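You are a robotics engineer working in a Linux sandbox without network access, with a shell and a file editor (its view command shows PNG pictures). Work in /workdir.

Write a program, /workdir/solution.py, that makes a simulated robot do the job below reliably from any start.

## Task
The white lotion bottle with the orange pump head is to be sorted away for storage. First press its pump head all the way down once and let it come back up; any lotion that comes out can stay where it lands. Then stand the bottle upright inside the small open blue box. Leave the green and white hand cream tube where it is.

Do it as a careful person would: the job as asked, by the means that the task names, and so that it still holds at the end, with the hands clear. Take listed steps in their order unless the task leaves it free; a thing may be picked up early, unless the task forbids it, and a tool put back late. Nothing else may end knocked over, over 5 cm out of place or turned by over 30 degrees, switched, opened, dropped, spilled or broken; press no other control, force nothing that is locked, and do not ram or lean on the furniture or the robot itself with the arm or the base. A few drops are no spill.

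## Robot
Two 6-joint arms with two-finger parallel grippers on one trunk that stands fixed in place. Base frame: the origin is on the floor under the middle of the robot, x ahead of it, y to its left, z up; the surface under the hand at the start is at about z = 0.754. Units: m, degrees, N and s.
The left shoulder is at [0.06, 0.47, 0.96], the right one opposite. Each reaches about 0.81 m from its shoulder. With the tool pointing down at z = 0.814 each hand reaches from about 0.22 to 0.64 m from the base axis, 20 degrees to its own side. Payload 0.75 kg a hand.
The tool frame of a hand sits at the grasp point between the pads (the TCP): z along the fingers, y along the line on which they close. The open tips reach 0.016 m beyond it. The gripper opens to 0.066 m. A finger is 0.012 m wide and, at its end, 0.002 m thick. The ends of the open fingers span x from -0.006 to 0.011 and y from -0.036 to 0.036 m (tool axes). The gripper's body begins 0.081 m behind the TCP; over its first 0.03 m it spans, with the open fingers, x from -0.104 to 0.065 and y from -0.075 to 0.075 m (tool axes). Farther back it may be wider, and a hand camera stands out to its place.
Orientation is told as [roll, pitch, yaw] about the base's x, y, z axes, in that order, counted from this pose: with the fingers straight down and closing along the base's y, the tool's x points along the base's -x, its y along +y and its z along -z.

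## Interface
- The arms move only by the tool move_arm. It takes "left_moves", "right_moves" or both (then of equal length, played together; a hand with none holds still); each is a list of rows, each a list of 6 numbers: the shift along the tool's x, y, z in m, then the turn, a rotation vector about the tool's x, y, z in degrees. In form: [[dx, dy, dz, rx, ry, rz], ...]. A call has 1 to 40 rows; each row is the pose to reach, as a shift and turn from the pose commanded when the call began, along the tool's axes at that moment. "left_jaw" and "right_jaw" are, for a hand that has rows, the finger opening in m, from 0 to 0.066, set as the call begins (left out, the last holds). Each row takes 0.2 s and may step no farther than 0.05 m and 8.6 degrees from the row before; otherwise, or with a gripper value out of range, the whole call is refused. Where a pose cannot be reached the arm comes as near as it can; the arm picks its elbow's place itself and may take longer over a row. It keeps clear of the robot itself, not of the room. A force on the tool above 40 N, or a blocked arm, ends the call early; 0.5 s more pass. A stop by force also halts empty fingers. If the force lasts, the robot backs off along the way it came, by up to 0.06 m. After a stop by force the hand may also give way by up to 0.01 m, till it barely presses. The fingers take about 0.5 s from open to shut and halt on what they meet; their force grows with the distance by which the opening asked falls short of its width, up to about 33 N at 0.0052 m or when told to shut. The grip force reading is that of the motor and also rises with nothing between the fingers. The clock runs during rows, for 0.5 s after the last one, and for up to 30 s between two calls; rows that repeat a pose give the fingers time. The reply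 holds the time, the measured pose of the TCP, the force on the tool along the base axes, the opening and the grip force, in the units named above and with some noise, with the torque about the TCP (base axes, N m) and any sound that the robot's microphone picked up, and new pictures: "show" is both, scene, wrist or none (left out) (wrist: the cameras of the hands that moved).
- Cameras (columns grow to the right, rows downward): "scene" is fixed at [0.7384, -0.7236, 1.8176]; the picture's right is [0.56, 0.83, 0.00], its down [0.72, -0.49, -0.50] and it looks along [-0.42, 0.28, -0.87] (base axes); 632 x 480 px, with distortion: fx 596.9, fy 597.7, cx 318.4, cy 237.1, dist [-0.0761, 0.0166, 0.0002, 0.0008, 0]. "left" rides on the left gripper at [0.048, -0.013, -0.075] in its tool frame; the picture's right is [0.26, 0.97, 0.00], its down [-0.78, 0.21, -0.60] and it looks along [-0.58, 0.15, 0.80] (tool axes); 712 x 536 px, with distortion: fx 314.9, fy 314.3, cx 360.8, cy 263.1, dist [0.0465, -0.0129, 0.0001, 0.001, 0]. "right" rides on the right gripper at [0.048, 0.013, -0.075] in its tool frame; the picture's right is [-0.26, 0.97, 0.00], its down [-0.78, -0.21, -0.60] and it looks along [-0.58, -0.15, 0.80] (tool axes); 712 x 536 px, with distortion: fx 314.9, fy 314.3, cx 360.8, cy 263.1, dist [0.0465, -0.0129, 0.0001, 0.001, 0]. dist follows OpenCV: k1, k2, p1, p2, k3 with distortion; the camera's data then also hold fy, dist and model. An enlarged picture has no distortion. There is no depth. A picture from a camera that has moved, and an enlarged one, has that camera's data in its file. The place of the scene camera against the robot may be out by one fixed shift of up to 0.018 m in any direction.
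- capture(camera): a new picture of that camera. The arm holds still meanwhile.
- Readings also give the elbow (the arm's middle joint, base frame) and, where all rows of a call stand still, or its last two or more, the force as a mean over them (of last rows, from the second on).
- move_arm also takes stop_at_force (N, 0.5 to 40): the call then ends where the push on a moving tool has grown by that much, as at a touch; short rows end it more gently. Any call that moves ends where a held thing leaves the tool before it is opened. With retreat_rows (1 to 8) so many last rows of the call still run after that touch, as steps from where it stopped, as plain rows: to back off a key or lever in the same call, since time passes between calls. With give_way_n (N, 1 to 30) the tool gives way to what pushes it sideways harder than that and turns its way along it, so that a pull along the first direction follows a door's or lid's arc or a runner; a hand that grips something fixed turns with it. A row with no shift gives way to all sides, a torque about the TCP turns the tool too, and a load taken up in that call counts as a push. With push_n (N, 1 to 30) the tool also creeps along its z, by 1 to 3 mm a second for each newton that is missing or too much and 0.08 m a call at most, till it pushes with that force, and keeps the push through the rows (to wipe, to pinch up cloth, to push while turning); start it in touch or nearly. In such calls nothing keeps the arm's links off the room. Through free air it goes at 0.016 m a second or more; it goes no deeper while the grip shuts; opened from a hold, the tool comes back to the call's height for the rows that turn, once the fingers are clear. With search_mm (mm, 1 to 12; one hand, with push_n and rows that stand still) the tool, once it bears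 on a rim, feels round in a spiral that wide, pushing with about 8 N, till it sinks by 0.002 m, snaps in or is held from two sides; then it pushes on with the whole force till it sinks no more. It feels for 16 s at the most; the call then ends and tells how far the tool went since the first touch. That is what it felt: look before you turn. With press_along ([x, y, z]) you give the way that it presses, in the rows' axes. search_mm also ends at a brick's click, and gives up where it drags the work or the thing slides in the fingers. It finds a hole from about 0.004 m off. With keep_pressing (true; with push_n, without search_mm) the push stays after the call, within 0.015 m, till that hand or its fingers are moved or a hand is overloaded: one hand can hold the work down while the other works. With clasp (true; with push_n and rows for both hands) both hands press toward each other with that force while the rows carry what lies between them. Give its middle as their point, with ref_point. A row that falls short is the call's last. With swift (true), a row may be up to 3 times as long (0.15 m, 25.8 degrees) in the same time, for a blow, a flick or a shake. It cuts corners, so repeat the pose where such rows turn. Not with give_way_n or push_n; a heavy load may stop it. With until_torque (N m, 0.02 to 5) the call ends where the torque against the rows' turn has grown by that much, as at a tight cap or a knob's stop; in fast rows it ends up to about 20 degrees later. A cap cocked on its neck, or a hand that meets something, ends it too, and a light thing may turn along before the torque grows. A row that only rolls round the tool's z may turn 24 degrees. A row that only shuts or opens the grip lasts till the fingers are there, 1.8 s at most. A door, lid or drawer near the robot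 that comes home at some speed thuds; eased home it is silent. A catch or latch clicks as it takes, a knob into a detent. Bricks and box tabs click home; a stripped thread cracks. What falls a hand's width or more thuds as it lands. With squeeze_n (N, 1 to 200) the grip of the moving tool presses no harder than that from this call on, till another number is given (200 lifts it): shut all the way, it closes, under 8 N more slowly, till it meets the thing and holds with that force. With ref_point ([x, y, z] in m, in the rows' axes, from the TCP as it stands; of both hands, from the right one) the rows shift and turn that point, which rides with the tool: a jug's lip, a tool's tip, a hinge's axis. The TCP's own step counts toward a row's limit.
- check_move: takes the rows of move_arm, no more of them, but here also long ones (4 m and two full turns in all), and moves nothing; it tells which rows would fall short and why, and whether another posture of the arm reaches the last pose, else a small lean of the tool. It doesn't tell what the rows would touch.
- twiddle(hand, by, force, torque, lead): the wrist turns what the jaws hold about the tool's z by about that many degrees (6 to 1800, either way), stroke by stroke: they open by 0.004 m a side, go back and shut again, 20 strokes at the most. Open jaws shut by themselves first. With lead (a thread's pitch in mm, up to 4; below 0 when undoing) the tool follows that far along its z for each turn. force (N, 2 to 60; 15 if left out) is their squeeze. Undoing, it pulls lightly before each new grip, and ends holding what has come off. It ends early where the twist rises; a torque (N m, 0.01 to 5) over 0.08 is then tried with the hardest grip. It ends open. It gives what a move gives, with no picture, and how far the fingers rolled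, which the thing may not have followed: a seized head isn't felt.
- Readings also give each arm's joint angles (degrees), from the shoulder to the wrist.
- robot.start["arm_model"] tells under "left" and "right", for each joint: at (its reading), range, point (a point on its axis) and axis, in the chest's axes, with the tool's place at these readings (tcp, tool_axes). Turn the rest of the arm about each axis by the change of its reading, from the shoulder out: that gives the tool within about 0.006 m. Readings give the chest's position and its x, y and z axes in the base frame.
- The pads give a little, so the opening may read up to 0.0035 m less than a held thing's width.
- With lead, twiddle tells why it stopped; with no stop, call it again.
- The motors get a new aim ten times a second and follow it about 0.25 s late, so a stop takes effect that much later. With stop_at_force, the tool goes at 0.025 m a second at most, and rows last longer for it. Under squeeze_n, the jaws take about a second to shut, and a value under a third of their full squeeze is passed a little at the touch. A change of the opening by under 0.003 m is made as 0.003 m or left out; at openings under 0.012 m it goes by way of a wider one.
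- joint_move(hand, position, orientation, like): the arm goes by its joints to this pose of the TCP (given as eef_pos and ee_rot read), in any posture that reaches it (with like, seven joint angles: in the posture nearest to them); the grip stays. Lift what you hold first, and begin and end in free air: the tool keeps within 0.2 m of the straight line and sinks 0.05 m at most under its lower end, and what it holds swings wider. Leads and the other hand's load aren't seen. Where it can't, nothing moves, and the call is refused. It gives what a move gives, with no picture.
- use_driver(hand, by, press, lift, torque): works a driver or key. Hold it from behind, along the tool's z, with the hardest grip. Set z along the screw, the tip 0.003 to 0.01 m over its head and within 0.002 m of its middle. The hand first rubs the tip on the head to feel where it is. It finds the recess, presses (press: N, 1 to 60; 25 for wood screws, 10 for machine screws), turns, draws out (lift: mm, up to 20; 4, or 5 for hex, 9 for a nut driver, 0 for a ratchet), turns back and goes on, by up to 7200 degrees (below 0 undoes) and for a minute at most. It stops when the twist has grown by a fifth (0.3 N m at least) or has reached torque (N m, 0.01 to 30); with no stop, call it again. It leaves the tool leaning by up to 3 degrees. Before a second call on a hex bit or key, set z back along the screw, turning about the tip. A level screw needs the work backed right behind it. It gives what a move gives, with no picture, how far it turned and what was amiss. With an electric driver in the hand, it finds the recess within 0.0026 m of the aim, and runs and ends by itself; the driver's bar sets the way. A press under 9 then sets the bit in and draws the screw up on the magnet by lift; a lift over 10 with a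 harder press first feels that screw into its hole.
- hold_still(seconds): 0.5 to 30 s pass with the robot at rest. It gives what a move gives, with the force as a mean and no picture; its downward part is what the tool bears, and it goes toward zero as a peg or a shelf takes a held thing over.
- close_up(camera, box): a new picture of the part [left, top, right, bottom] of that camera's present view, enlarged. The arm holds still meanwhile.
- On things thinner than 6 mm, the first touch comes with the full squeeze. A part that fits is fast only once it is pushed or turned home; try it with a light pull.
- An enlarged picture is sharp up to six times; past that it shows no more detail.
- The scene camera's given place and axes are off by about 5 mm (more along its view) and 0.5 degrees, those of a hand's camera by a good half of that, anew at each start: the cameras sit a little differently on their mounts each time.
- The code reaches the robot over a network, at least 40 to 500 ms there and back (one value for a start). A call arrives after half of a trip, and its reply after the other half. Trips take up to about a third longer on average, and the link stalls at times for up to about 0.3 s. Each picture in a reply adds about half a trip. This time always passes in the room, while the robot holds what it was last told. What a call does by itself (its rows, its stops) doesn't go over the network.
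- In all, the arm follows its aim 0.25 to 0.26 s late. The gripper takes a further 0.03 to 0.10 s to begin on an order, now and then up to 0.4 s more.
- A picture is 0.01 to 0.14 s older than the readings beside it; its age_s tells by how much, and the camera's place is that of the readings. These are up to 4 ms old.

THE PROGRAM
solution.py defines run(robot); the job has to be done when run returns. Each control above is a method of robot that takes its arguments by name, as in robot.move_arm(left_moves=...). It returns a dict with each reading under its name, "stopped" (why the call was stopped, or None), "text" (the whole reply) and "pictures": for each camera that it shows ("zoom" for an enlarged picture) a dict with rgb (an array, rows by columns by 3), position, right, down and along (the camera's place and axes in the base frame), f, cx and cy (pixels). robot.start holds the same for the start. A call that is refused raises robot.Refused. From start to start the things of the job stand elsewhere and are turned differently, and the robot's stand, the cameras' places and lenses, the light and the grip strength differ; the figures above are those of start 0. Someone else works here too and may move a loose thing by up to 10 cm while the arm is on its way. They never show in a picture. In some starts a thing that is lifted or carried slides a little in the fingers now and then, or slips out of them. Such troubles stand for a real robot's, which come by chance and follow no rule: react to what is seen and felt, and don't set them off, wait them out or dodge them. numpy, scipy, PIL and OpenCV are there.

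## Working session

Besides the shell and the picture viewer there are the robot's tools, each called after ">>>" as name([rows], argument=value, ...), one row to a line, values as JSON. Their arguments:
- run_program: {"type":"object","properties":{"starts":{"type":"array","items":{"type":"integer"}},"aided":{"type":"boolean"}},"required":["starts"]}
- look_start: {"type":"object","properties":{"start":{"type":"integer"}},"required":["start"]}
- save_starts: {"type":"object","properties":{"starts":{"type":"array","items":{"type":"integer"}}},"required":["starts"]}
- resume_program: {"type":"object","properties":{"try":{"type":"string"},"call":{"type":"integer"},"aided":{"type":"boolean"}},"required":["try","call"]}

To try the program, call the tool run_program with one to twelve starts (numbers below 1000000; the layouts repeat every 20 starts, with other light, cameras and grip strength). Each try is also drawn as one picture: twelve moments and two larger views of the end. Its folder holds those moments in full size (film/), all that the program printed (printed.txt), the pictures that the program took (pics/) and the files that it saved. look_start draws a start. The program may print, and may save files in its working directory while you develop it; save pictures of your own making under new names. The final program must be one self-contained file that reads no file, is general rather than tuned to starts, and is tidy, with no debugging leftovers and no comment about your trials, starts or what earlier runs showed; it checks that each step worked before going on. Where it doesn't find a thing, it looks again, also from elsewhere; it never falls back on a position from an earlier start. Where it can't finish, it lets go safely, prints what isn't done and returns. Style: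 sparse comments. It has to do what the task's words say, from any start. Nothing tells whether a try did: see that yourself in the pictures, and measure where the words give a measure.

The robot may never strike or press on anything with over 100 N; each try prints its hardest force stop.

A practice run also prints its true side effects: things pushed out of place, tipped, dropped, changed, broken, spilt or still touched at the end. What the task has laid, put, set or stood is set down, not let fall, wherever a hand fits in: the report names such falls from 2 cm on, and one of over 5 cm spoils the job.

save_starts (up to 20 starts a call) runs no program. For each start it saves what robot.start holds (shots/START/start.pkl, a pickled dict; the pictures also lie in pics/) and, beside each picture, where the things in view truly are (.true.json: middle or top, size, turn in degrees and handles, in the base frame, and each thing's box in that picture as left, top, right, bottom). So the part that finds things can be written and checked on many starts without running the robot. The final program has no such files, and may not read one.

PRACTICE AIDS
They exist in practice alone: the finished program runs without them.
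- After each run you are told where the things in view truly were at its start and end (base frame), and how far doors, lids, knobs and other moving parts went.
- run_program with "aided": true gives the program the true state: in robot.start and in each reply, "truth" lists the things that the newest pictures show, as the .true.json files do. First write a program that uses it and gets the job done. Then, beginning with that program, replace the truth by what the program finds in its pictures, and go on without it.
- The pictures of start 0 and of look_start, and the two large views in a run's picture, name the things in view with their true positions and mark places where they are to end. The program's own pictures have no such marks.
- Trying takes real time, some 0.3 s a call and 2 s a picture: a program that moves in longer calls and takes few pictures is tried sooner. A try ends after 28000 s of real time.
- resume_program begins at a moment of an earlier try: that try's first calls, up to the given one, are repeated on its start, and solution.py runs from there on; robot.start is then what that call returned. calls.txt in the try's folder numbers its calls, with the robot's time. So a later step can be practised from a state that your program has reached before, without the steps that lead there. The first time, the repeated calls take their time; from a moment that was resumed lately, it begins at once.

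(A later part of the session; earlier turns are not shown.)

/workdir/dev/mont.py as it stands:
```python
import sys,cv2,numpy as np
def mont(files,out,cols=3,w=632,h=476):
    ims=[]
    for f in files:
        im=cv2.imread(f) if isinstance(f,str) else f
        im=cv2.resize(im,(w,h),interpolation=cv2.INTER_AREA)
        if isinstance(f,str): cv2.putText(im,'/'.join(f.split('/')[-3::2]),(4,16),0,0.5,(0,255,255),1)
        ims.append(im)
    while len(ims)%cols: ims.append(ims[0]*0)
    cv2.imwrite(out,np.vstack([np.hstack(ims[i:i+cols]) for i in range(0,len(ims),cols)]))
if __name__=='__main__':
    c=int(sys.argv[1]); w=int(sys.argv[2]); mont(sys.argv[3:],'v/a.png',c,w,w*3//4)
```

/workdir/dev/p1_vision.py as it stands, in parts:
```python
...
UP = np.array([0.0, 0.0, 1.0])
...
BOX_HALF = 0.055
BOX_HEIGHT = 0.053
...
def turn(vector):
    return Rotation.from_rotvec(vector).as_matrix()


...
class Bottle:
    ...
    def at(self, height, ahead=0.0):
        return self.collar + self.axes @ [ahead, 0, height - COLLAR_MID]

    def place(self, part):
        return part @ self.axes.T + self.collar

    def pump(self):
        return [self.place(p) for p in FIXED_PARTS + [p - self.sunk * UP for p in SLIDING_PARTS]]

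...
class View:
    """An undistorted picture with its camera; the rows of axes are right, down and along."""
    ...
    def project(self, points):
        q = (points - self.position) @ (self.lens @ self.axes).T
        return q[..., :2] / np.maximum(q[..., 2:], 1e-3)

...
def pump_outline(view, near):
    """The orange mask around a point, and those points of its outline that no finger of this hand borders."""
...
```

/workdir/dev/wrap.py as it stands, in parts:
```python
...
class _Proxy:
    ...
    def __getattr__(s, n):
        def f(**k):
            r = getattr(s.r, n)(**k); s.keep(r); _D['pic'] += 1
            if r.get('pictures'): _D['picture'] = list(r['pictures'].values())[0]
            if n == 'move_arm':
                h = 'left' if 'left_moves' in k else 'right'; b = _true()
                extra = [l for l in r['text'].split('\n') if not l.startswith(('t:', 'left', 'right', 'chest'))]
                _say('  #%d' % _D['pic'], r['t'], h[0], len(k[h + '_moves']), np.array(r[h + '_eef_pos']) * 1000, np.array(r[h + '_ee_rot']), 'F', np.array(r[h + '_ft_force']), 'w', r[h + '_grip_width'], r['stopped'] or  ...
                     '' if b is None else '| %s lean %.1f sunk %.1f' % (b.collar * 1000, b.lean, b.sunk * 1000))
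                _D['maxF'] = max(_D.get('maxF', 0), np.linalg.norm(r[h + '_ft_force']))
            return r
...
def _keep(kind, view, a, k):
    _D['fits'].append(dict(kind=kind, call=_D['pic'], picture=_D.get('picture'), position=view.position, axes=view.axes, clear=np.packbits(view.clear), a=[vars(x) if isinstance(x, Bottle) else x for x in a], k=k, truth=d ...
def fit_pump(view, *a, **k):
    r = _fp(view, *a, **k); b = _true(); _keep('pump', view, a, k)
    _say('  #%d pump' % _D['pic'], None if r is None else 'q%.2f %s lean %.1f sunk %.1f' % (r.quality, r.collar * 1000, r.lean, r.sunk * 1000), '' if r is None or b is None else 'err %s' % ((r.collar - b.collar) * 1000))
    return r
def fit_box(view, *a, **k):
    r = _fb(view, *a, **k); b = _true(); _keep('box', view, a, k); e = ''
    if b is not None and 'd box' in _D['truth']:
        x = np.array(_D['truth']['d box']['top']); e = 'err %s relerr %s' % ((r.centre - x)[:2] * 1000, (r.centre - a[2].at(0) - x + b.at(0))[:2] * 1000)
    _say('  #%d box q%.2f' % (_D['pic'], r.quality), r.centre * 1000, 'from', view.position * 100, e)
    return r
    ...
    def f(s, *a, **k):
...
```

```bash
cd /workdir; cut -c1-190 runs/005_start1/trace.txt | awk '/^find_bottle/{n++} n==1' | head -60; echo ...; cut -c1-190 runs/005_start1/trace.txt | sed -n '/^take/,$p' | tail -32
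```

```text
find_bottle
  #2 pump q0.98 [355.9  68.6 909.5] lean 0.5 sunk 0.0 err [-3.1 20.6 -1.3]
press_pump
stand_by right 
  #3 4.3 r 16 [ 203.7 -205.6 1109.8] [ -0.2 -24.   61.2] F [4.6 9.5 7.7] w 0.0659   | [359.   48.  910.7] lean 0.0 sunk -0.0
  #4 7.5 l 13 [ 354.8   69.2 1033.4] [  0.   -4.9 -53.5] F [-13.4  17.4  -8.3] w 0.0659   | [359.   48.  910.7] lean 0.0 sunk -0.0
inspect left 
  #5 pump q0.96 [358.2  55.6 913.9] lean 0.4 sunk 0.0 err [-0.8  7.6  3.2]
  = inspect collar err [-1.4  8.2  3.1] foot err [-1.4  8.2  3.1] 
  #6 9.6 l 6 [364.1  51.8 992.8] [  0.   -6.1 -53.5] F [ 3.3 -2.2  6.9] w 0.0659   | [359.   48.  910.7] lean 0.0 sunk -0.0
  #7 10.5 l 2 [359.7  53.  984.9] [ -0.1  -5.2 -53.5] F [ 5.5 -7.2  6.3] w 0.0659   | [359.   48.  910.7] lean 0.0 sunk -0.0
  #8 11.5 l 2 [359.5  53.  985.6] [ -0.1  -5.  -53.5] F [-8.3 14.6 -5.9] w 0.0659   | [359.   48.  910.7] lean 0.0 sunk -0.0
inspect left 
  #9 pump q0.98 [359.1  54.7 914. ] lean 1.1 sunk 0.0 err [0.1 6.7 3.3]
  = inspect collar err [1.1 5.8 3.2] foot err [1.1 5.8 3.2] 
  #10 12.7 l 2 [362.7  49.3 988.3] [  0.2  -4.5 -53.8] F [-13.6  18.8  -7. ] w 0.0659   | [359.   48.  910.7] lean 0.0 sunk -0.0
inspect left 
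  #11 pump q0.98 [360.2  54.1 914.1] lean 0.1 sunk 0.0 err [1.2 6.1 3.4]
  = inspect collar err [1.3 6.1 3.4] foot err [1.3 6.1 3.4] 
  #12 14.8 l 4 [363.1  49.8 988.2] [  0.3  -4.2 -53.9] F [-6.6  9.5 -1.3] w 0.0   | [359.   48.  910.7] lean 0.0 sunk -0.0
push_home left  
  #13 15.9 l 3 [362.7  47.4 985.4] [ -0.2  -4.6 -53.8] F [ 3.5 -7.2  6.3] w 0.0   | [359.   48.  910.7] lean 0.0 sunk -0.0
  #14 17.1 l 3 [362.2  50.2 976.6] [ -0.2  -4.  -53.6] F [  6.4 -10.9   5.7] w 0.0   | [359.   48.  910.7] lean 0.0 sunk -0.0
  #15 18.3 l 3 [363.   50.6 973.1] [ -0.2  -4.2 -53.5] F [ 6.5 -9.3  6. ] w 0.0   | [359.   48.  910.7] lean 0.0 sunk -0.0
  #16 19.4 l 3 [363.7  50.3 967.4] [ -0.2  -4.4 -53.5] F [ 7.3 -9.8  6.5] w 0.0   | [359.   48.  910.3] lean 0.0 sunk 0.2
  #17 20.6 l 3 [363.5  50.  963.6] [ -0.2  -4.6 -53.5] F [ 11.1 -15.5  11.6] w 0.0   | [359.   48.  910.7] lean 0.0 sunk 4.0
  #18 21.7 l 3 [363.7  50.1 961.2] [ -0.2  -4.7 -53.5] F [ 10.7 -16.1  13.8] w 0.0   | [359.   48.  910.7] lean 0.0 sunk 6.0
  #19 pump q0.98 [360.7  53.5 913.7] lean 0.7 sunk 3.1 err [1.7 5.5 3. ]
  #20 23.1 l 3 [363.6  50.2 960.3] [ -0.2  -5.1 -53.5] F [ 2.3 -4.   9.8] w 0.0   | [359.   48.  910.7] lean 0.0 sunk 7.0
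  #21 pump q0.98 [360.7  53.5 913.9] lean 0.6 sunk 3.4 err [1.7 5.5 3.1]
  #22 24.4 l 3 [363.5  50.2 959.9] [ -0.2  -5.1 -53.7] F [  8.3 -13.6  15.9] w 0.0   | [359.   48.  910.4] lean 0.0 sunk 7.4
  #23 pump q0.98 [360.7  53.4 914. ] lean 0.6 sunk 4.1 err [1.7 5.4 3.6]
  #24 25.8 l 3 [363.3  50.2 958.1] [ -0.3  -5.1 -53.7] F [  7.9 -11.7  18.5] w 0.0   | [359.   48.  910.4] lean 0.0 sunk 9.3
  #25 pump q0.97 [360.7  53.5 913.7] lean 0.7 sunk 8.7 err [1.7 5.5 3.3]
  #26 27.1 l 3 [363.2  51.2 958.3] [ -0.3  -4.8 -53.7] F [-8.4 11.6  9.6] w 0.0   | [358.4  49.1 910.9] lean 0.4 sunk 9.3
  #27 pump q0.98 [360.2  54.3 913.9] lean 0.9 sunk 9.0 err [1.8 5.2 3. ]
  #28 28.4 l 3 [363.4  51.  957.3] [ -0.2  -4.7 -53.4] F [-6.1  9.5 13.6] w 0.0   | [358.4  48.6 910.4] lean 0.4 sunk 10.4
  #29 pump q0.98 [360.2  54.1 914. ] lean 0.7 sunk 10.4 err [1.9 5.5 3.5]
  #30 29.7 l 3 [363.2  50.7 956.6] [ -0.2  -4.7 -53.3] F [-2.4  3.  17.7] w 0.0   | [359.   48.6 910.7] lean 0.3 sunk 11.0
  #31 pump q0.98 [360.3  53.9 913.9] lean 0.9 sunk 11.5 err [1.3 5.3 3.2]
  #32 31.0 l 3 [363.6  50.2 955.4] [ -0.2  -4.8 -53.4] F [ 2.  -3.2 23.4] w 0.0   | [359.   48.  910.8] lean 0.0 sunk 12.1
  #33 pump q0.98 [360.8  53.5 914.1] lean 0.7 sunk 9.6 err [1.8 5.5 3.3]
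  #34 32.3 l 3 [363.7  50.3 954.5] [ -0.1  -4.9 -53.5] F [ 2.3 -3.8 30.1] w 0.0   | [359.   48.  910.7] lean 0.0 sunk 13.0
  #35 pump q0.98 [360.8  53.3 914. ] lean 0.8 sunk 10.7 err [1.8 5.3 3.2]
  #36 33.6 l 3 [363.7  50.2 954.5] [ -0.1  -4.9 -53.6] F [-1.2  1.4 29.7] w 0.0   | [359.   48.  910.7] lean 0.0 sunk 13.0
  #37 pump q0.97 [360.8  53.4 914. ] lean 0.8 sunk 10.7 err [1.8 5.4 3.2]
  #38 34.8 l 3 [364.8  50.6 961.2] [ -0.1  -5.7 -53.6] F [-2.9  5.2  4.9] w 0.0014 stopped in row 3 (left hand): the force on the tool passed its limit at 40 N (the readings are from after t
!! push_home Setback('the left hand was stopped: stopped in row 3 (left hand): the force on the tool passed its limit at 40 N (the readings are from after the stop); the commanded pose is no
ease_off left  
  #39 35.9 l 3 [361.1  51.4 972. ] [  0.   -4.6 -53.6] F [-11.1  17.7  -6.8] w 0.0  ['stops so far: 1, the hardest at 40 N'] | [359.   48.  910.7] lean 0.0 sunk -0.0
  #40 37.1 l 3 [362.8  49.6 988.3] [ -0.3  -4.3 -53.5] F [-13.6  18.8  -7.3] w 0.0  ['stops so far: 1, the hardest at 40 N'] | [359.   48.  910.7] lean 0.0 sunk -0.0
  #41 39.7 l 4 [362.8  49.6 988.3] [ -0.3  -4.3 -53.5] F [-6.9  8.9 -5.3] w 0.0655  ['stops so far: 1, the hardest at 40 N'] | [359.   48.  910.7] lean 0.0 sunk -0.0
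!! press_pump Setback('the left hand was stopped: stopped in row 3 (left hand): the force on the tool passed its limit at 40 N (the readings are from after the stop); the commanded pose is n
  #42 40.8 l 3 [ 362.1   50.8 1006.3] [ -0.3  -4.  -53.5] F [-14.5  19.   -8.6] w 0.0655  ['stops so far: 1, the hardest at 40 N'] | [359.   48.  910.7] lean 0.0 sunk -0.0
...
  #127 115.7 l 2 [ 351.5  137.6 1010.6] [ -0.1 -45.6 -84.3] F [13.1 -8.6  0.7] w 0.0659  ['stops so far: 1, the hardest at 40 N'] | [359.   48.  910.7] lean 0.0 sunk -0.0
inspect left 
  #128 pump q0.94 [354.6  50.1 911.4] lean 0.2 sunk 0.0 err [-4.4  2.1  0.7]
  = inspect collar err [-4.1  2.3  0.5] foot err [-4.1  2.3  0.5] 
  #129 116.8 l 2 [ 345.7  132.  1007.9] [  0.4 -45.  -84.8] F [12.  -5.9  1. ] w 0.0659  ['stops so far: 1, the hardest at 40 N'] | [359.   48.  910.7] lean 0.0 sunk -0.0
inspect left 
  #130 pump q0.92 [355.   50.2 911.4] lean 0.1 sunk 0.0 err [-4.   2.2  0.6]
  = inspect collar err [-3.8  2.2  0.6] foot err [-3.8  2.2  0.6] 
  #131 119.1 l 8 [346.   96.4 963.4] [ -0.2 -45.4 -83.6] F [-8.5  8.7  0.8] w 0.0659  ['stops so far: 1, the hardest at 40 N'] | [359.   48.  910.7] lean 0.0 sunk -0.0
  #132 120.1 l 2 [349.8  93.7 958.9] [ -0.2 -44.8 -84.3] F [-11.6   8.1  -1.2] w 0.0659  ['stops so far: 1, the hardest at 40 N'] | [359.   48.  910.7] lean 0.0 sunk -0.0
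inspect left 
  #133 pump q0.90 [356.3  49.7 912.2] lean 0.4 sunk 0.0 err [-2.7  1.7  1.5]
  = inspect collar err [-2.5  1.4  1.7] foot err [-2.5  1.4  1.7] 
  #134 122.0 l 6 [356.   67.4 929.9] [ -0.6 -44.5 -84. ] F [-8.4 10.3  1.4] w 0.0659  ['stops so far: 1, the hardest at 40 N'] | [359.   48.  910.7] lean 0.0 sunk -0.0
inspect left 
  #135 pump q0.82 [357.5  49.6 912.9] lean 0.1 sunk 0.0 err [-1.5  1.6  2.1]
  = inspect collar err [-1.5  1.6  2.1] foot err [-1.5  1.6  2.1] 
  #136 123.5 l 4 [358.1  50.8 917.6] [ -1.1 -44.8 -83.3] F [-9.2 11.4  1.2] w 0.0659  ['stops so far: 1, the hardest at 40 N'] | [359.   48.  910.7] lean 0.0 sunk -0.0
inspect left 
  #137 pump q0.76 [358.1  49.4 912.9] lean 0.1 sunk 0.0 err [-0.9  1.4  2.2]
  = inspect collar err [-0.9  1.4  2.2] foot err [-0.9  1.4  2.2] 
  #138 125.4 l 4 [358.3  50.7 917.5] [ -1.2 -44.7 -83.2] F [-10.   10.5   1.6] w 0.0324  ['stops so far: 1, the hardest at 40 N'] | [359.   48.  910.7] lean 0.0 sunk -0.0
check_grip
  #139 pump q0.70 [358.   49.2 913. ] lean 0.2 sunk -0.0 err [-1.   1.2  2.2]
  = check_grip collar err [-1.   1.2  2.2] foot err [-0.5  1.3  2.2] 
  grip [ 2.6 -0.4  4.6] [-40.6  -0.5 -40.4]
carry left tilt 45 heads [-84.2 -43.5] cost 1.0 
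  #140 127.9 l 9 [358.   50.8 961. ] [ -3.1 -42.2 -82.2] F [  0.1   0.2 -14.9] w 0.0209  ['stops so far: 1, the hardest at 40 N'] | [357.   53.3 924.2] lean 1.1 sunk -0.0
  #141 129.6 l 4 [359.1  48.8 993.1] [ -1.4 -45.6 -83.3] F [ 2.2 -3.4  1.9] w 0.0 stopped in row 4 (left hand): the held thing left the tool; the commanded pose is now the measured one ['sto
!! carry Setback('the left hand was stopped: stopped in row 4 (left hand): the held thing left the tool; the commanded pose is now the measured one')
!! store_bottle Setback('the left hand was stopped: stopped in row 4 (left hand): the held thing left the tool; the commanded pose is now the measured one')
mount [array([-0.1,  2.4, -3.6]), array([ 1.2, -0.4, -1.1])] twist [array([-0.4, -0.3,  0.3]), array([0., 0., 0.])]
```

```bash
cd /workdir; cat > dev/show.py <<'EOF'
import sys,pickle
exec(open('/workdir/dev/p1_vision.py').read())
sys.path.insert(0,'/workdir/dev')
from mont import mont
np.set_printoptions(precision=1,suppress=True,linewidth=200)
def load(f):
    v=View(f['picture'],f['position'],f['axes']); v.clear=np.unpackbits(f['clear'])[:v.clear.size].reshape(v.clear.shape)
    return v,[Bottle(**x) if isinstance(x,dict) else x for x in f['a']]
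def draw(f,gain=330):
    v,a=load(f); im=np.ascontiguousarray((v.rgb[...,::-1]*gain).clip(0,255).astype(np.uint8)); im[v.clear==0,0]=90
    def hull(p,c): cv2.polylines(im,[cv2.convexHull(v.project(p).round().astype(np.int32))],True,c,1)
    if f['kind']=='pump':
        r=fit_pump(v,*a,**f['k'])
        for q in pump_outline(v,a[0].at(.185))[1]: cv2.circle(im,tuple(q.round().astype(int).tolist()),2,(0,255,0),-1)
        if r:
            for p in r.pump()+[r.place(BODY)]: hull(p,(255,255,0))
    else:
        r=fit_box(v,*a,**f['k']); c=np.array([[1,1,0],[-1,1,0],[-1,-1,0],[1,-1,0]])*BOX_HALF@turn(UP*r.yaw).T+r.centre
        hull(c,(0,255,0)); hull(c+BOX_HEIGHT*UP,(0,255,0)); hull(a[2].place(BODY),(255,255,0))
    cv2.putText(im,'#%d q%.2f'%(f['call'],r.quality if r else -1),(5,25),0,.8,(0,255,255),2); return im
if __name__=='__main__':
    ims=[]
    for arg in sys.argv[1:]:
        run,calls=arg.split(':'); F=pickle.load(open(f'/workdir/runs/{run}/fits.pkl','rb'))
        for c in calls.split(','): ims.append(draw([f for f in F if f['call']==int(c)][-1]))
    n=min(3,len(ims)) if len(ims)!=4 else 2; mont(ims,'/workdir/v/a.png',n,560,420)
EOF
sed -i "s/extra = \[l for l in r\['text'\].split('\\\\n') if not l.startswith(('t:', 'left', 'right', 'chest'))\]/extra = [l for l in r['text'].split('\\\\n') if not l.startswith(('t:', 'left', 'right', 'chest', 'stop'))]/; s/r\[h + '_grip_width'\], r\['stopped'\] or ''/r[h + '_grip_width'], r[h + '_finger_force'], (r['stopped'] or '')[:70]/" dev/wrap.py
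cut -c1-150 runs/005_start16/trace.txt | sed -n '/^push_home/,/^ease_off/p'; grep -v ' [lr] ' runs/005_start16/trace.txt | sed -n '/^store_bottle/,/^!!/p' | head -24 | cut -c1-150
```

```text
push_home right  
  #9 16.6 r 3 [471.6 -15.5 985.5] [ -2.  -29.9  49.5] F [5.1 3.3 7. ] w 0.0   | [475.  -13.  910.7] lean 0.0 sunk -0.0
  #10 18.1 r 3 [469.8 -15.5 978.4] [ -2.  -29.7  49.5] F [5.3 4.4 6.3] w 0.0   | [475.  -13.  910.7] lean 0.0 sunk -0.0
  #11 19.5 r 3 [469.6 -15.3 975. ] [ -2.  -29.8  49.5] F [3.8 3.  6.2] w 0.0   | [475.  -13.  910.7] lean 0.0 sunk -0.0
  #12 21.0 r 3 [468.7 -15.7 969.6] [ -2.  -29.7  49.5] F [4.2 4.8 7. ] w 0.0   | [475.  -13.  910.7] lean 0.0 sunk -0.0
  #13 22.5 r 3 [468.8 -15.5 967.5] [ -2.2 -29.8  49.6] F [-1.8 -3.   4.1] w 0.0   | [475.  -13.  910.4] lean 0.0 sunk 0.4
  #14 24.0 r 3 [469.7 -14.2 966.4] [ -2.2 -30.1  49.7] F [2.9 2.9 9.5] w 0.0   | [476.  -11.9 910.5] lean 0.3 sunk 1.6
  #15 25.6 r 3 [469.  -14.5 964.6] [ -2.1 -30.   49.6] F [ 3.3  3.9 10.1] w 0.0   | [476.  -12.  910.9] lean 0.0 sunk 3.4
  #16 27.1 r 3 [469.5 -13.9 961.6] [ -2.1 -30.4  49.6] F [ 7.  7. 14.] w 0.0   | [476.  -11.3 911.3] lean 0.5 sunk 6.1
  #17 28.6 r 3 [469.2 -14.2 959.9] [ -2.1 -30.3  49.6] F [ 9.3  9.  15.5] w 0.0   | [476.  -11.3 910.6] lean 0.5 sunk 7.8
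  #18 pump q0.98 [474.2  -9.9 911.6] lean 0.1 sunk 7.7 err [-1.8  1.4  0.9]
  #19 30.9 r 3 [469.2 -15.  958.7] [ -1.9 -30.2  49.5] F [ 3.8  4.8 16.8] w 0.0   | [476.  -12.  910.6] lean 0.0 sunk 8.7
  #20 pump q0.98 [474.2 -10.5 911.5] lean 0.1 sunk 8.7 err [-1.8  1.5  0.9]
  #21 33.1 r 3 [469.  -15.1 956.3] [ -1.9 -30.3  49.5] F [ 5.3  6.8 18. ] w 0.0   | [476.  -12.  910.8] lean 0.0 sunk 11.1
  #22 pump q0.98 [473.9 -10.9 911.4] lean 0.1 sunk 11.1 err [-2.1  1.1  0.6]
  #23 35.2 r 3 [469.  -15.1 956.3] [ -2.  -30.3  49.6] F [ 2.4  2.1 18.7] w 0.0   | [476.  -12.4 910.8] lean 0.3 sunk 11.1
  #24 pump q0.98 [473.9 -10.9 911.4] lean 0.1 sunk 11.1 err [-2.1  1.5  0.6]
  #25 37.4 r 3 [469.3 -14.6 954.5] [ -2.  -30.5  49.7] F [ 8.6  9.7 24.6] w 0.0   | [476.  -12.  910.7] lean 0.0 sunk 12.9
  #26 pump q0.98 [474.6 -10.2 911.3] lean 0.2 sunk 12.8 err [-1.4  1.8  0.6]
  #27 39.5 r 3 [469.2 -14.7 954.4] [ -2.1 -30.5  49.7] F [ 3.5  4.7 22.4] w 0.0   | [476.  -12.  910.7] lean 0.0 sunk 12.9
  #28 pump q0.98 [474.5 -10.4 911.3] lean 0.2 sunk 12.9 err [-1.5  1.6  0.6]
  #29 41.6 r 3 [469.  -15.  954.2] [ -2.  -30.4  49.5] F [-6.5 -6.9 22.3] w 0.0   | [476.  -13.  910.7] lean 0.0 sunk 13.0
  #30 pump q0.98 [474.2 -10.7 911.4] lean 0.2 sunk 13.0 err [-1.8  2.3  0.6]
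ease_off right  
store_bottle
find_box
  #40 box q0.41 [ 608.5 -189.9  746.8] from [ 89.3   7.9 165.2] err [-12.5   4.1] relerr [-11.    3.6]
  #41 box q0.76 [ 607.9 -189.9  746.8] from [ 89.3   7.9 165.2] err [-13.1   4.1] relerr [-11.6   3.6]
locate_box 
  #42 pump q0.91 [468.1  -7.4 916.8] lean 0.4 sunk -0.0 err [-7.9  5.6  6. ]
  #43 box q0.69 [ 615.5 -194.3  746.8] from [ 89.9   7.4 164.8] err [-5.5 -0.3] relerr [-4.  -0.8]
  = locate_box collar err [-1.5  0.5  1.7] foot err [-1.5  0.5  1.7] FUSED [-4.  -0.8]
stand_by left 
take right tilt 45 heads [ 7.8 26.4] cost 1.1
inspect right 
  #50 pump q0.95 [478.6  -5.6 921.2] lean 2.2 sunk -0.0 err [ 2.6  7.4 10.5]
  = inspect collar err [-0.6  6.   7.2] foot err [-0.6  6.   7.2] 
inspect right 
  #53 pump q0.85 [474.5  -6.4 917.5] lean 0.2 sunk -0.0 err [-1.5  6.6  6.7]
  = inspect collar err [-1.5  6.7  6.7] foot err [-1.5  6.7  6.7] 
inspect right 
  #55 pump q0.70 [474.6  -6.1 917. ] lean 0.1 sunk -0.0 err [-1.4  6.9  6.2]
  = inspect collar err [-1.4  6.8  6.2] foot err [-1.4  6.8  6.2] 
inspect right 
  #57 pump q0.58 [474.9  -6.2 916.6] lean 0.4 sunk -0.0 err [-1.1  6.8  5.9]
  #57 pump q0.08 [450.8  -1.1 909.7] lean 4.3 sunk -0.0 err [-25.2  11.9  -1.1]
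!! inspect Setback("the bottle doesn't stand where it was seen")
store_bottle
```

```bash
cd /workdir; cat dev/p1_vision.py
```

```text
"""Press the lotion pump once, then stand the bottle in the blue box."""
from dataclasses import dataclass, replace

import cv2
import numpy as np
from scipy.ndimage import map_coordinates
from scipy.optimize import least_squares
from scipy.spatial.transform import Rotation

UP = np.array([0.0, 0.0, 1.0])
TOOL_DOWN = np.diag([-1.0, 1.0, -1.0])
ROUGH_TABLE_Z = 0.75

# The bottle, in heights above its foot.
HEAD_TOP = 0.205
COLLAR_MID = 0.165
COLLAR_RADIUS = 0.0162
BODY_RADIUS = 0.036
STROKE = 0.013

BOX_HALF = 0.055
BOX_HEIGHT = 0.053
BOX_FLOOR = 0.004
TUBE_HEIGHT = 0.14
TUBE_RADIUS = 0.032

JAW_OPEN = 0.066
# A finger's outline in tool axes, y counted from its pad: inner edge, tip, outer ridge.
FINGER = np.array([[-22.6, 5.8, -42.2], [-3.1, 0.7, 15.8], [7.4, 0.9, 16.3], [14.2, 15.3, -17.2]]) / 1000


def unit(v):
    return v / (np.linalg.norm(v, axis=-1, keepdims=True) + 1e-12)


def turn(vector):
    return Rotation.from_rotvec(vector).as_matrix()


def rotvec(matrix):
    return Rotation.from_matrix(matrix).as_rotvec()


def turn_between(a, b):
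    axis = np.cross(a, b)
    return turn(unit(axis) * np.arctan2(np.linalg.norm(axis), a @ b))


def flat(v):
    return float(np.hypot(v[0], v[1]))


def bearing(v):
    return float(np.degrees(np.arctan2(v[1], v[0])))


def lathe(profile, x=0.0):
    a = np.linspace(0, 2 * np.pi, 32, endpoint=False)
    return np.vstack([np.c_[x + r * np.cos(a), r * np.sin(a), np.full(32, z)] for r, z in profile])


def head_shape():
    points = []
    for inset, z in ((0.7, 194.7), (0, 195.4), (0, 204.3), (0.7, 205.0)):
        for x, y in ((-10 + inset, 8.3), (-8.5, 9.8 - inset), (4.8, 10.8 - inset),
                     (36.4, 5 - inset), (37.6 - inset, 3.8)):
            points += [(x, y, z), (x, -y, z)]
    return np.array(points)


def from_collar(*parts_mm):
    return [part / 1000 - COLLAR_MID * UP for part in parts_mm]


# Convex parts about the collar's middle, with the nozzle along x.
FIXED_PARTS = from_collar(lathe([(15.7, 157.9), (16.2, 158.4), (16.2, 171.8), (7, 174.5)]),
                          lathe([(6.8, 172), (6.8, 177.2), (6.3, 177.7)]),
                          lathe([(4, 177), (4, 192)]))
SLIDING_PARTS = from_collar(head_shape(), lathe([(2.6, 188.3), (2.6, 197)], 34.8), lathe([(4, 190), (4, 196)]))
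BODY, = from_collar(lathe([(31, 0), (34.5, 2), (36, 6), (36, 118), (35, 125), (32, 131), (17, 150)]))


@dataclass
class Bottle:
    collar: np.ndarray
    axes: np.ndarray
    sunk: float = 0.0
    quality: float = 0.0

    def at(self, height, ahead=0.0):
        return self.collar + self.axes @ [ahead, 0, height - COLLAR_MID]

    def place(self, part):
        return part @ self.axes.T + self.collar

    def pump(self):
        return [self.place(p) for p in FIXED_PARTS + [p - self.sunk * UP for p in SLIDING_PARTS]]

    @property
    def lean(self):
        return float(np.degrees(np.arccos(np.clip(self.axes[2, 2], -1, 1))))


@dataclass
class Box:
    centre: np.ndarray
    yaw: float
    quality: float


class View:
    """An undistorted picture with its camera; the rows of axes are right, down and along."""

    def __init__(self, picture, position, axes):
        self.position, self.axes = position, axes
        self.lens = np.array([[picture["f"], 0, picture["cx"]],
                              [0, picture.get("fy", picture["f"]), picture["cy"]], [0, 0, 1]])
        rgb = np.ascontiguousarray(picture["rgb"])
        self.clear = np.ones(rgb.shape[:2], np.uint8)
        if picture.get("dist") is not None:
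            dist = np.array(picture["dist"], float)
            rgb, self.clear = cv2.undistort(rgb, self.lens, dist), cv2.undistort(self.clear, self.lens, dist)
        self.clear = cv2.erode(self.clear, np.ones((3, 3)), borderValue=0)
        self.rgb = cv2.GaussianBlur(rgb.astype(np.float32) / 255, (0, 0), 0.8)
        self.hue, self.sat, self.val = cv2.split(cv2.cvtColor(self.rgb, cv2.COLOR_RGB2HSV))

    def project(self, points):
        q = (points - self.position) @ (self.lens @ self.axes).T
        return q[..., :2] / np.maximum(q[..., 2:], 1e-3)

    def ray(self, pixel):
        return unit(np.linalg.solve(self.lens, [pixel[0], pixel[1], 1]) @ self.axes)

    def on_level(self, pixel, z):
        ray = self.ray(pixel)
        return self.position + ray * (z - self.position[2]) / min(ray[2], -1e-3)

    def scale(self, point):
        return self.lens[0, 0] / max((point - self.position) @ self.axes[2], 0.02)

    def cover(self, parts, grow=0):
        mask = np.zeros_like(self.clear)
        for part in parts:
            hull = cv2.convexHull(np.clip(self.project(part), -1e4, 1e4).round().astype(np.int32))
            cv2.fillConvexPoly(mask, hull, 1)
            if grow:
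                cv2.polylines(mask, [hull], True, 1, 2 * int(np.ceil(grow)))
        return mask > 0

    def coloured(self, hues, sat, val):
        return (self.hue > hues[0]) & (self.hue < hues[1]) & (self.sat > sat) & (self.val > val) & (self.clear > 0)


def sample(image, pixels):
    return map_coordinates(image, [pixels[..., 1], pixels[..., 0]], order=1, mode="nearest")


def blobs(mask, least):
    """The connected patches of a mask as (mask, middle), largest first."""
    count, labels, stats, middles = cv2.connectedComponentsWithStats(mask.astype(np.uint8))
    order = sorted(range(1, count), key=lambda k: -stats[k, cv2.CC_STAT_AREA])
    return [(labels == k, middles[k]) for k in order[:12] if stats[k, cv2.CC_STAT_AREA] >= least]


def grid(*reach_and_step):
    ticks = [np.arange(-round(r / s), round(r / s) + 1) * s for r, s in reach_and_step]
    return np.stack(np.meshgrid(*ticks), -1).reshape(-1, len(ticks))


def fingers(width):
    return [(FINGER + [0, width / 2, 0]) * [1, side, 1] for side in (1, -1)]


def mount_error(views):
    """The shift of a hand camera that puts the open fingers on their edges, from views given in tool axes."""
    points, tangents, weights = [], [], []
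    for side, outline in zip((1, -1), fingers(JAW_OPEN)):
        for k, (count, first, last) in enumerate(((20, 0.1, 0.97), (6, 0.2, 0.8), (16, 0.03, 0.9))):
            edge = outline[k + 1] - outline[k]
            points += [outline[k] + t * edge for t in np.linspace(first, last, count)]
            tangents += [edge * side * 0.01] * count
            weights += [12 / count] * count
    points, weights, project = np.array(points), np.array(weights), views[0].project
    normals = unit(project(points + tangents) - project(points)) @ [[0, -1], [1, 0]]
    grey = np.max([view.val for view in views], 0)
    soft = cv2.GaussianBlur(np.log(grey + 0.05), (0, 0), 2)
    shifts = grid((0.012, 0.001), (0.009, 0.001), (0.018, 0.0015))
    pixels = project(points - shifts[:, None])
    rise = sample(soft, pixels + 5 * normals) - sample(soft, pixels - 5 * normals)
    best = shifts[np.argmax(np.tanh(2 * rise) @ weights)]
    for reach in (10, 5):
        steps = np.arange(-reach, reach + 0.1, 0.25)
        pixels = project(points - best)
        slope = np.diff(sample(grey, pixels[:, None] + steps[:, None] * normals[:, None]))
        peak = np.maximum(slope - 0.6 * slope.max(1, keepdims=True), 0)
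        edges = pixels + normals * (peak @ (steps[:-1] + 0.125) / (peak.sum(1) + 1e-12))[:, None]
        trust = np.clip(slope.max(1) / 0.004 - 0.5, 0, 1) * np.sqrt(weights) * sample(views[0].clear, edges)
        best = least_squares(lambda x: np.r_[((project(points - x) - edges) * normals).sum(1) * trust, x / 0.008],
                             best + 1e-4, x_scale=0.001, loss="soft_l1", f_scale=0.5).x
    return best


def orange_patches(view):
    mask = view.coloured((15, 39), 0.55, 0.13).astype(np.uint8)
    mask = cv2.morphologyEx(mask, cv2.MORPH_OPEN, np.ones((3, 3)))
    return [(patch, middle) for patch, middle in blobs(mask, 20)
            if np.median(view.hue[patch]) < 37.5 and np.median(view.sat[patch]) > 0.6]


def pump_outline(view, near):
    """The orange mask around a point, and those points of its outline that no finger of this hand borders."""
    reach = 0.06 * view.scale(near)
    patches = [p for p, middle in orange_patches(view) if np.linalg.norm(middle - view.project(near)) < reach]
    if not patches:
        return None, []
    hue, val = np.median(view.hue[patches[0]]), np.median(view.val[patches[0]])
    around = cv2.dilate(np.any(patches, 0).astype(np.uint8), np.ones((9, 9))) > 0
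    mask = (view.coloured((hue - 14, hue + 7), 0.48, 0.3 * val) & around).astype(np.uint8)
    mask = cv2.morphologyEx(cv2.medianBlur(mask, 3), cv2.MORPH_CLOSE, np.ones((3, 3)))
    redness = view.rgb[..., 0] - view.rgb[..., 2]
    free = cv2.erode(view.clear, np.ones((7, 7)))
    steps = np.arange(-3, 3.1, 0.5)
    points = [np.zeros((0, 2))]
    for contour in cv2.findContours(mask, cv2.RETR_EXTERNAL, cv2.CHAIN_APPROX_NONE)[0]:
        if len(contour) < 16:
            continue
        cv2.drawContours(mask, [contour], -1, 1, -1)
        c = contour[:, 0]
        normals = unit((np.roll(c, -3, 0) - np.roll(c, 3, 0)).astype(float)) @ [[0, 1], [-1, 0]]
        fall = np.maximum(-np.diff(sample(redness, c[:, None] + steps[:, None] * normals[:, None])), 0) ** 2
        offset = fall @ (steps[:-1] + 0.25) / (fall.sum(1) + 1e-12)
        points.append((c + offset[:, None] * normals)[free[c[:, 1], c[:, 0]] > 0])
    points = np.vstack(points)
    return mask > 0, points[::max(1, len(points) // 120)]


def outside(view, parts, pixels):
    """How far pixels lie outside the joint outline of convex parts."""
    gaps = []
    for part in parts:
        q = view.project(part)
        hull = q[cv2.convexHull(q.astype(np.float32), returnPoints=False)[:, 0]]
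        normals = unit(np.roll(hull, -1, 0) - hull) @ [[0, -1], [1, 0]]
        gaps.append((pixels @ normals.T - (normals * hull).sum(1)).max(1))
    return np.min(gaps, 0)


def fit_pump(view, guess, shift, lean, any_yaw=False, pressed=False):
    """The bottle whose pump matches the orange outline; shift (m) and lean (degrees) are the guess's doubts."""
    middle = guess.at(0.185)
    mask, pixels = pump_outline(view, middle)
    if len(pixels) < 25:
        return None
    noise = max(0.5, 0.00025 * view.scale(middle))
    doubt = np.r_[np.broadcast_to(shift, 3), np.radians([lean, lean, 60]), 0.02 if pressed else 1e-5]
    lit = (view.clear > 0) & (view.val > 0.45 * np.median(view.val[mask]))

    def bottle(x):
        return Bottle(guess.collar + x[:3], turn([x[3], x[4], 0]) @ guess.axes @ turn(UP * x[5]), guess.sunk + x[6])

    def misfit(x, soft):
        gap = outside(view, bottle(x).pump(), pixels) / (noise * soft)
        knee = np.where(gap > 0, 2.0, 1.0)
        return np.r_[0.5 * np.sign(gap) * knee * np.sqrt(np.log1p((gap / knee) ** 2)), (x - wanted(x)) / doubt]

    def wanted(x):
        return np.r_[np.zeros(5), x[5] * any_yaw, 0]

    def solve(x, soft, rounds):
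        return least_squares(misfit, x, x_scale=[0.005] * 3 + [0.05, 0.05, 0.2, 0.005], args=(soft,),
                             max_nfev=rounds, ftol=1e-3)

    def rated(x):
        found = bottle(solve(solve(x, 3, 12).x, 1, 20).x)
        close = np.mean(np.abs(outside(view, found.pump(), pixels)) < 2.5 * noise)
        drawn = view.cover(found.pump())
        overlap = (drawn & mask).sum() / ((drawn & lit) | mask).sum()
        return replace(found, quality=float(close * overlap))

    start = np.array([1e-3] * 5 + [0.1, 0])
    best = rated(solve(start, 10, 12).x)
    if any_yaw and best.quality < 0.8:
        rough = [solve(start + np.eye(7)[5] * yaw, 10, 10) for yaw in np.radians(np.arange(45, 360, 45))]
        rough.sort(key=lambda result: result.cost)
        best = max([best] + [rated(result.x) for result in rough[:2]], key=lambda found: found.quality)
    return best


def box_marks(view, centre, yaw, gap):
    """Weighted points about the box's centre on both sides of its blue walls' edges, and points on its far rim."""
    sight = unit(centre + BOX_HEIGHT / 2 * UP - view.position)
    corners = np.array([[1, 1, 0], [-1, 1, 0], [-1, -1, 0], [1, -1, 0]]) * BOX_HALF @ turn(UP * yaw).T
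    sides = (corners + np.roll(corners, 1, 0)) / 2
    facing = (unit(sides) * unit(view.position - centre - sides)).sum(1)
    along = np.linspace(0.05, 0.95, 8)[:, None]
    top = BOX_HEIGHT * UP
    walls, weights, rim = [np.zeros((0, 3))], [], []

    def edge(a, b, inward, depth, weight):
        normal = unit(np.cross(b - a, sight))
        normal *= np.sign(normal @ inward)
        line = a + along * (b - a)
        walls.extend([line + depth * normal, line - gap * normal])
        weights.extend([weight] * len(line) + [-weight] * len(line))

    for k in range(4):
        a, b = corners[k - 1], corners[k]
        if facing[k] > 0.08:
            depth = min(gap, facing[k] * BOX_HEIGHT / 2)
            edge(a, b, UP, depth, facing[k])
            edge(a * 0.98 + top, b * 0.98 + top, -UP, depth, 1)
            for end, other, neighbour in ((a, b, k - 1), (b, a, (k + 1) % 4)):
                if facing[neighbour] <= 0.08:
                    edge(end, end + top, other - end, gap, 0.5)
        else:
            rim.append((a + along * (b - a)) * 0.99 + top)
    return np.vstack(walls), np.array(weights), np.vstack(rim)


def fit_box(view, guess, reach, bottle=None):
    """The box on the level of the guess, within reach of it, whose edges match the picture's blue best."""
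    scale = view.scale(guess)
    usable = view.clear > 0
    if bottle is not None:
        usable &= ~view.cover([bottle.place(BODY)] + bottle.pump(), 0.004 * view.scale(bottle.collar))
    blueness = (view.rgb[..., 2] - view.rgb[..., 0]) / (view.val + 0.04)
    blue = np.clip((blueness - 0.22) / 0.15, 0, 1) * (view.coloured((208, 232), 0.25, 0.05) & usable)
    size = 2 * int(0.002 * scale) + 5
    lines = cv2.morphologyEx(np.maximum(blueness, -0.2), cv2.MORPH_TOPHAT, np.ones((size, size)))
    light = cv2.blur(view.val, (size, size)) > 0.4 * np.percentile(view.val, 90)
    lines = np.clip((lines - 0.05) / 0.06, 0, 1) * (usable & light & (blueness > -0.03))
    best = Box(np.array(guess, float), 0.0, 0.0)
    for span, step, swing, twist, gap in ((reach, 0.005, 45, 7.5, 0.007), (0.008, 0.002, 9, 3, 0.004),
                                          (0.003, 0.0006, 3, 0.75, 0.002)):
        gap = max(gap, 1.5 / scale)
        wall_map = cv2.GaussianBlur(blue, (0, 0), gap * scale / 2)
        thick = np.ones((2 * int(0.4 * gap * scale) + 1,) * 2)
        rim_map = cv2.GaussianBlur(cv2.dilate(lines, thick), (0, 0), gap * scale / 3)
        rim_map -= cv2.GaussianBlur(rim_map, (0, 0), 2 * gap * scale)
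        centres = best.centre + grid((span, step), (span, step), (0, 1))
        found = []
        for yaw in best.yaw + np.radians(np.arange(-swing, swing + 0.1, twist)):
            walls, weights, rim = box_marks(view, best.centre, yaw, gap)
            score = sample(wall_map, view.project(centres[:, None] + walls)) @ weights
            score += 1.5 * sample(rim_map, view.project(centres[:, None] + rim)).sum(1)
            score /= weights[weights > 0].sum() + len(rim)
            found.append(Box(centres[score.argmax()], yaw, float(score.max())))
        best = max(found, key=lambda box: box.quality)
    return best


def find_tube(view, table_z):
    """Where the tube stands, by its green cap."""
    red, green, blue = cv2.split(cv2.GaussianBlur(view.rgb, (0, 0), 1))
    greenness = (green - np.maximum(red, blue)) / (green + 0.05) * view.clear
    mask = cv2.morphologyEx((greenness > 0.1).astype(np.uint8), cv2.MORPH_CLOSE, np.ones((5, 5)))
    for patch, middle in blobs(mask, 20):
        spot = view.on_level(middle, table_z + 0.025)
        if flat(spot) < 1.2 and greenness[patch].max() > 0.17 and np.sqrt(patch.sum()) / view.scale(spot) < 0.09:
            return spot + 0.015 * unit((spot - view.position) * [1, 1, 0]) - 0.025 * UP
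    return None
```

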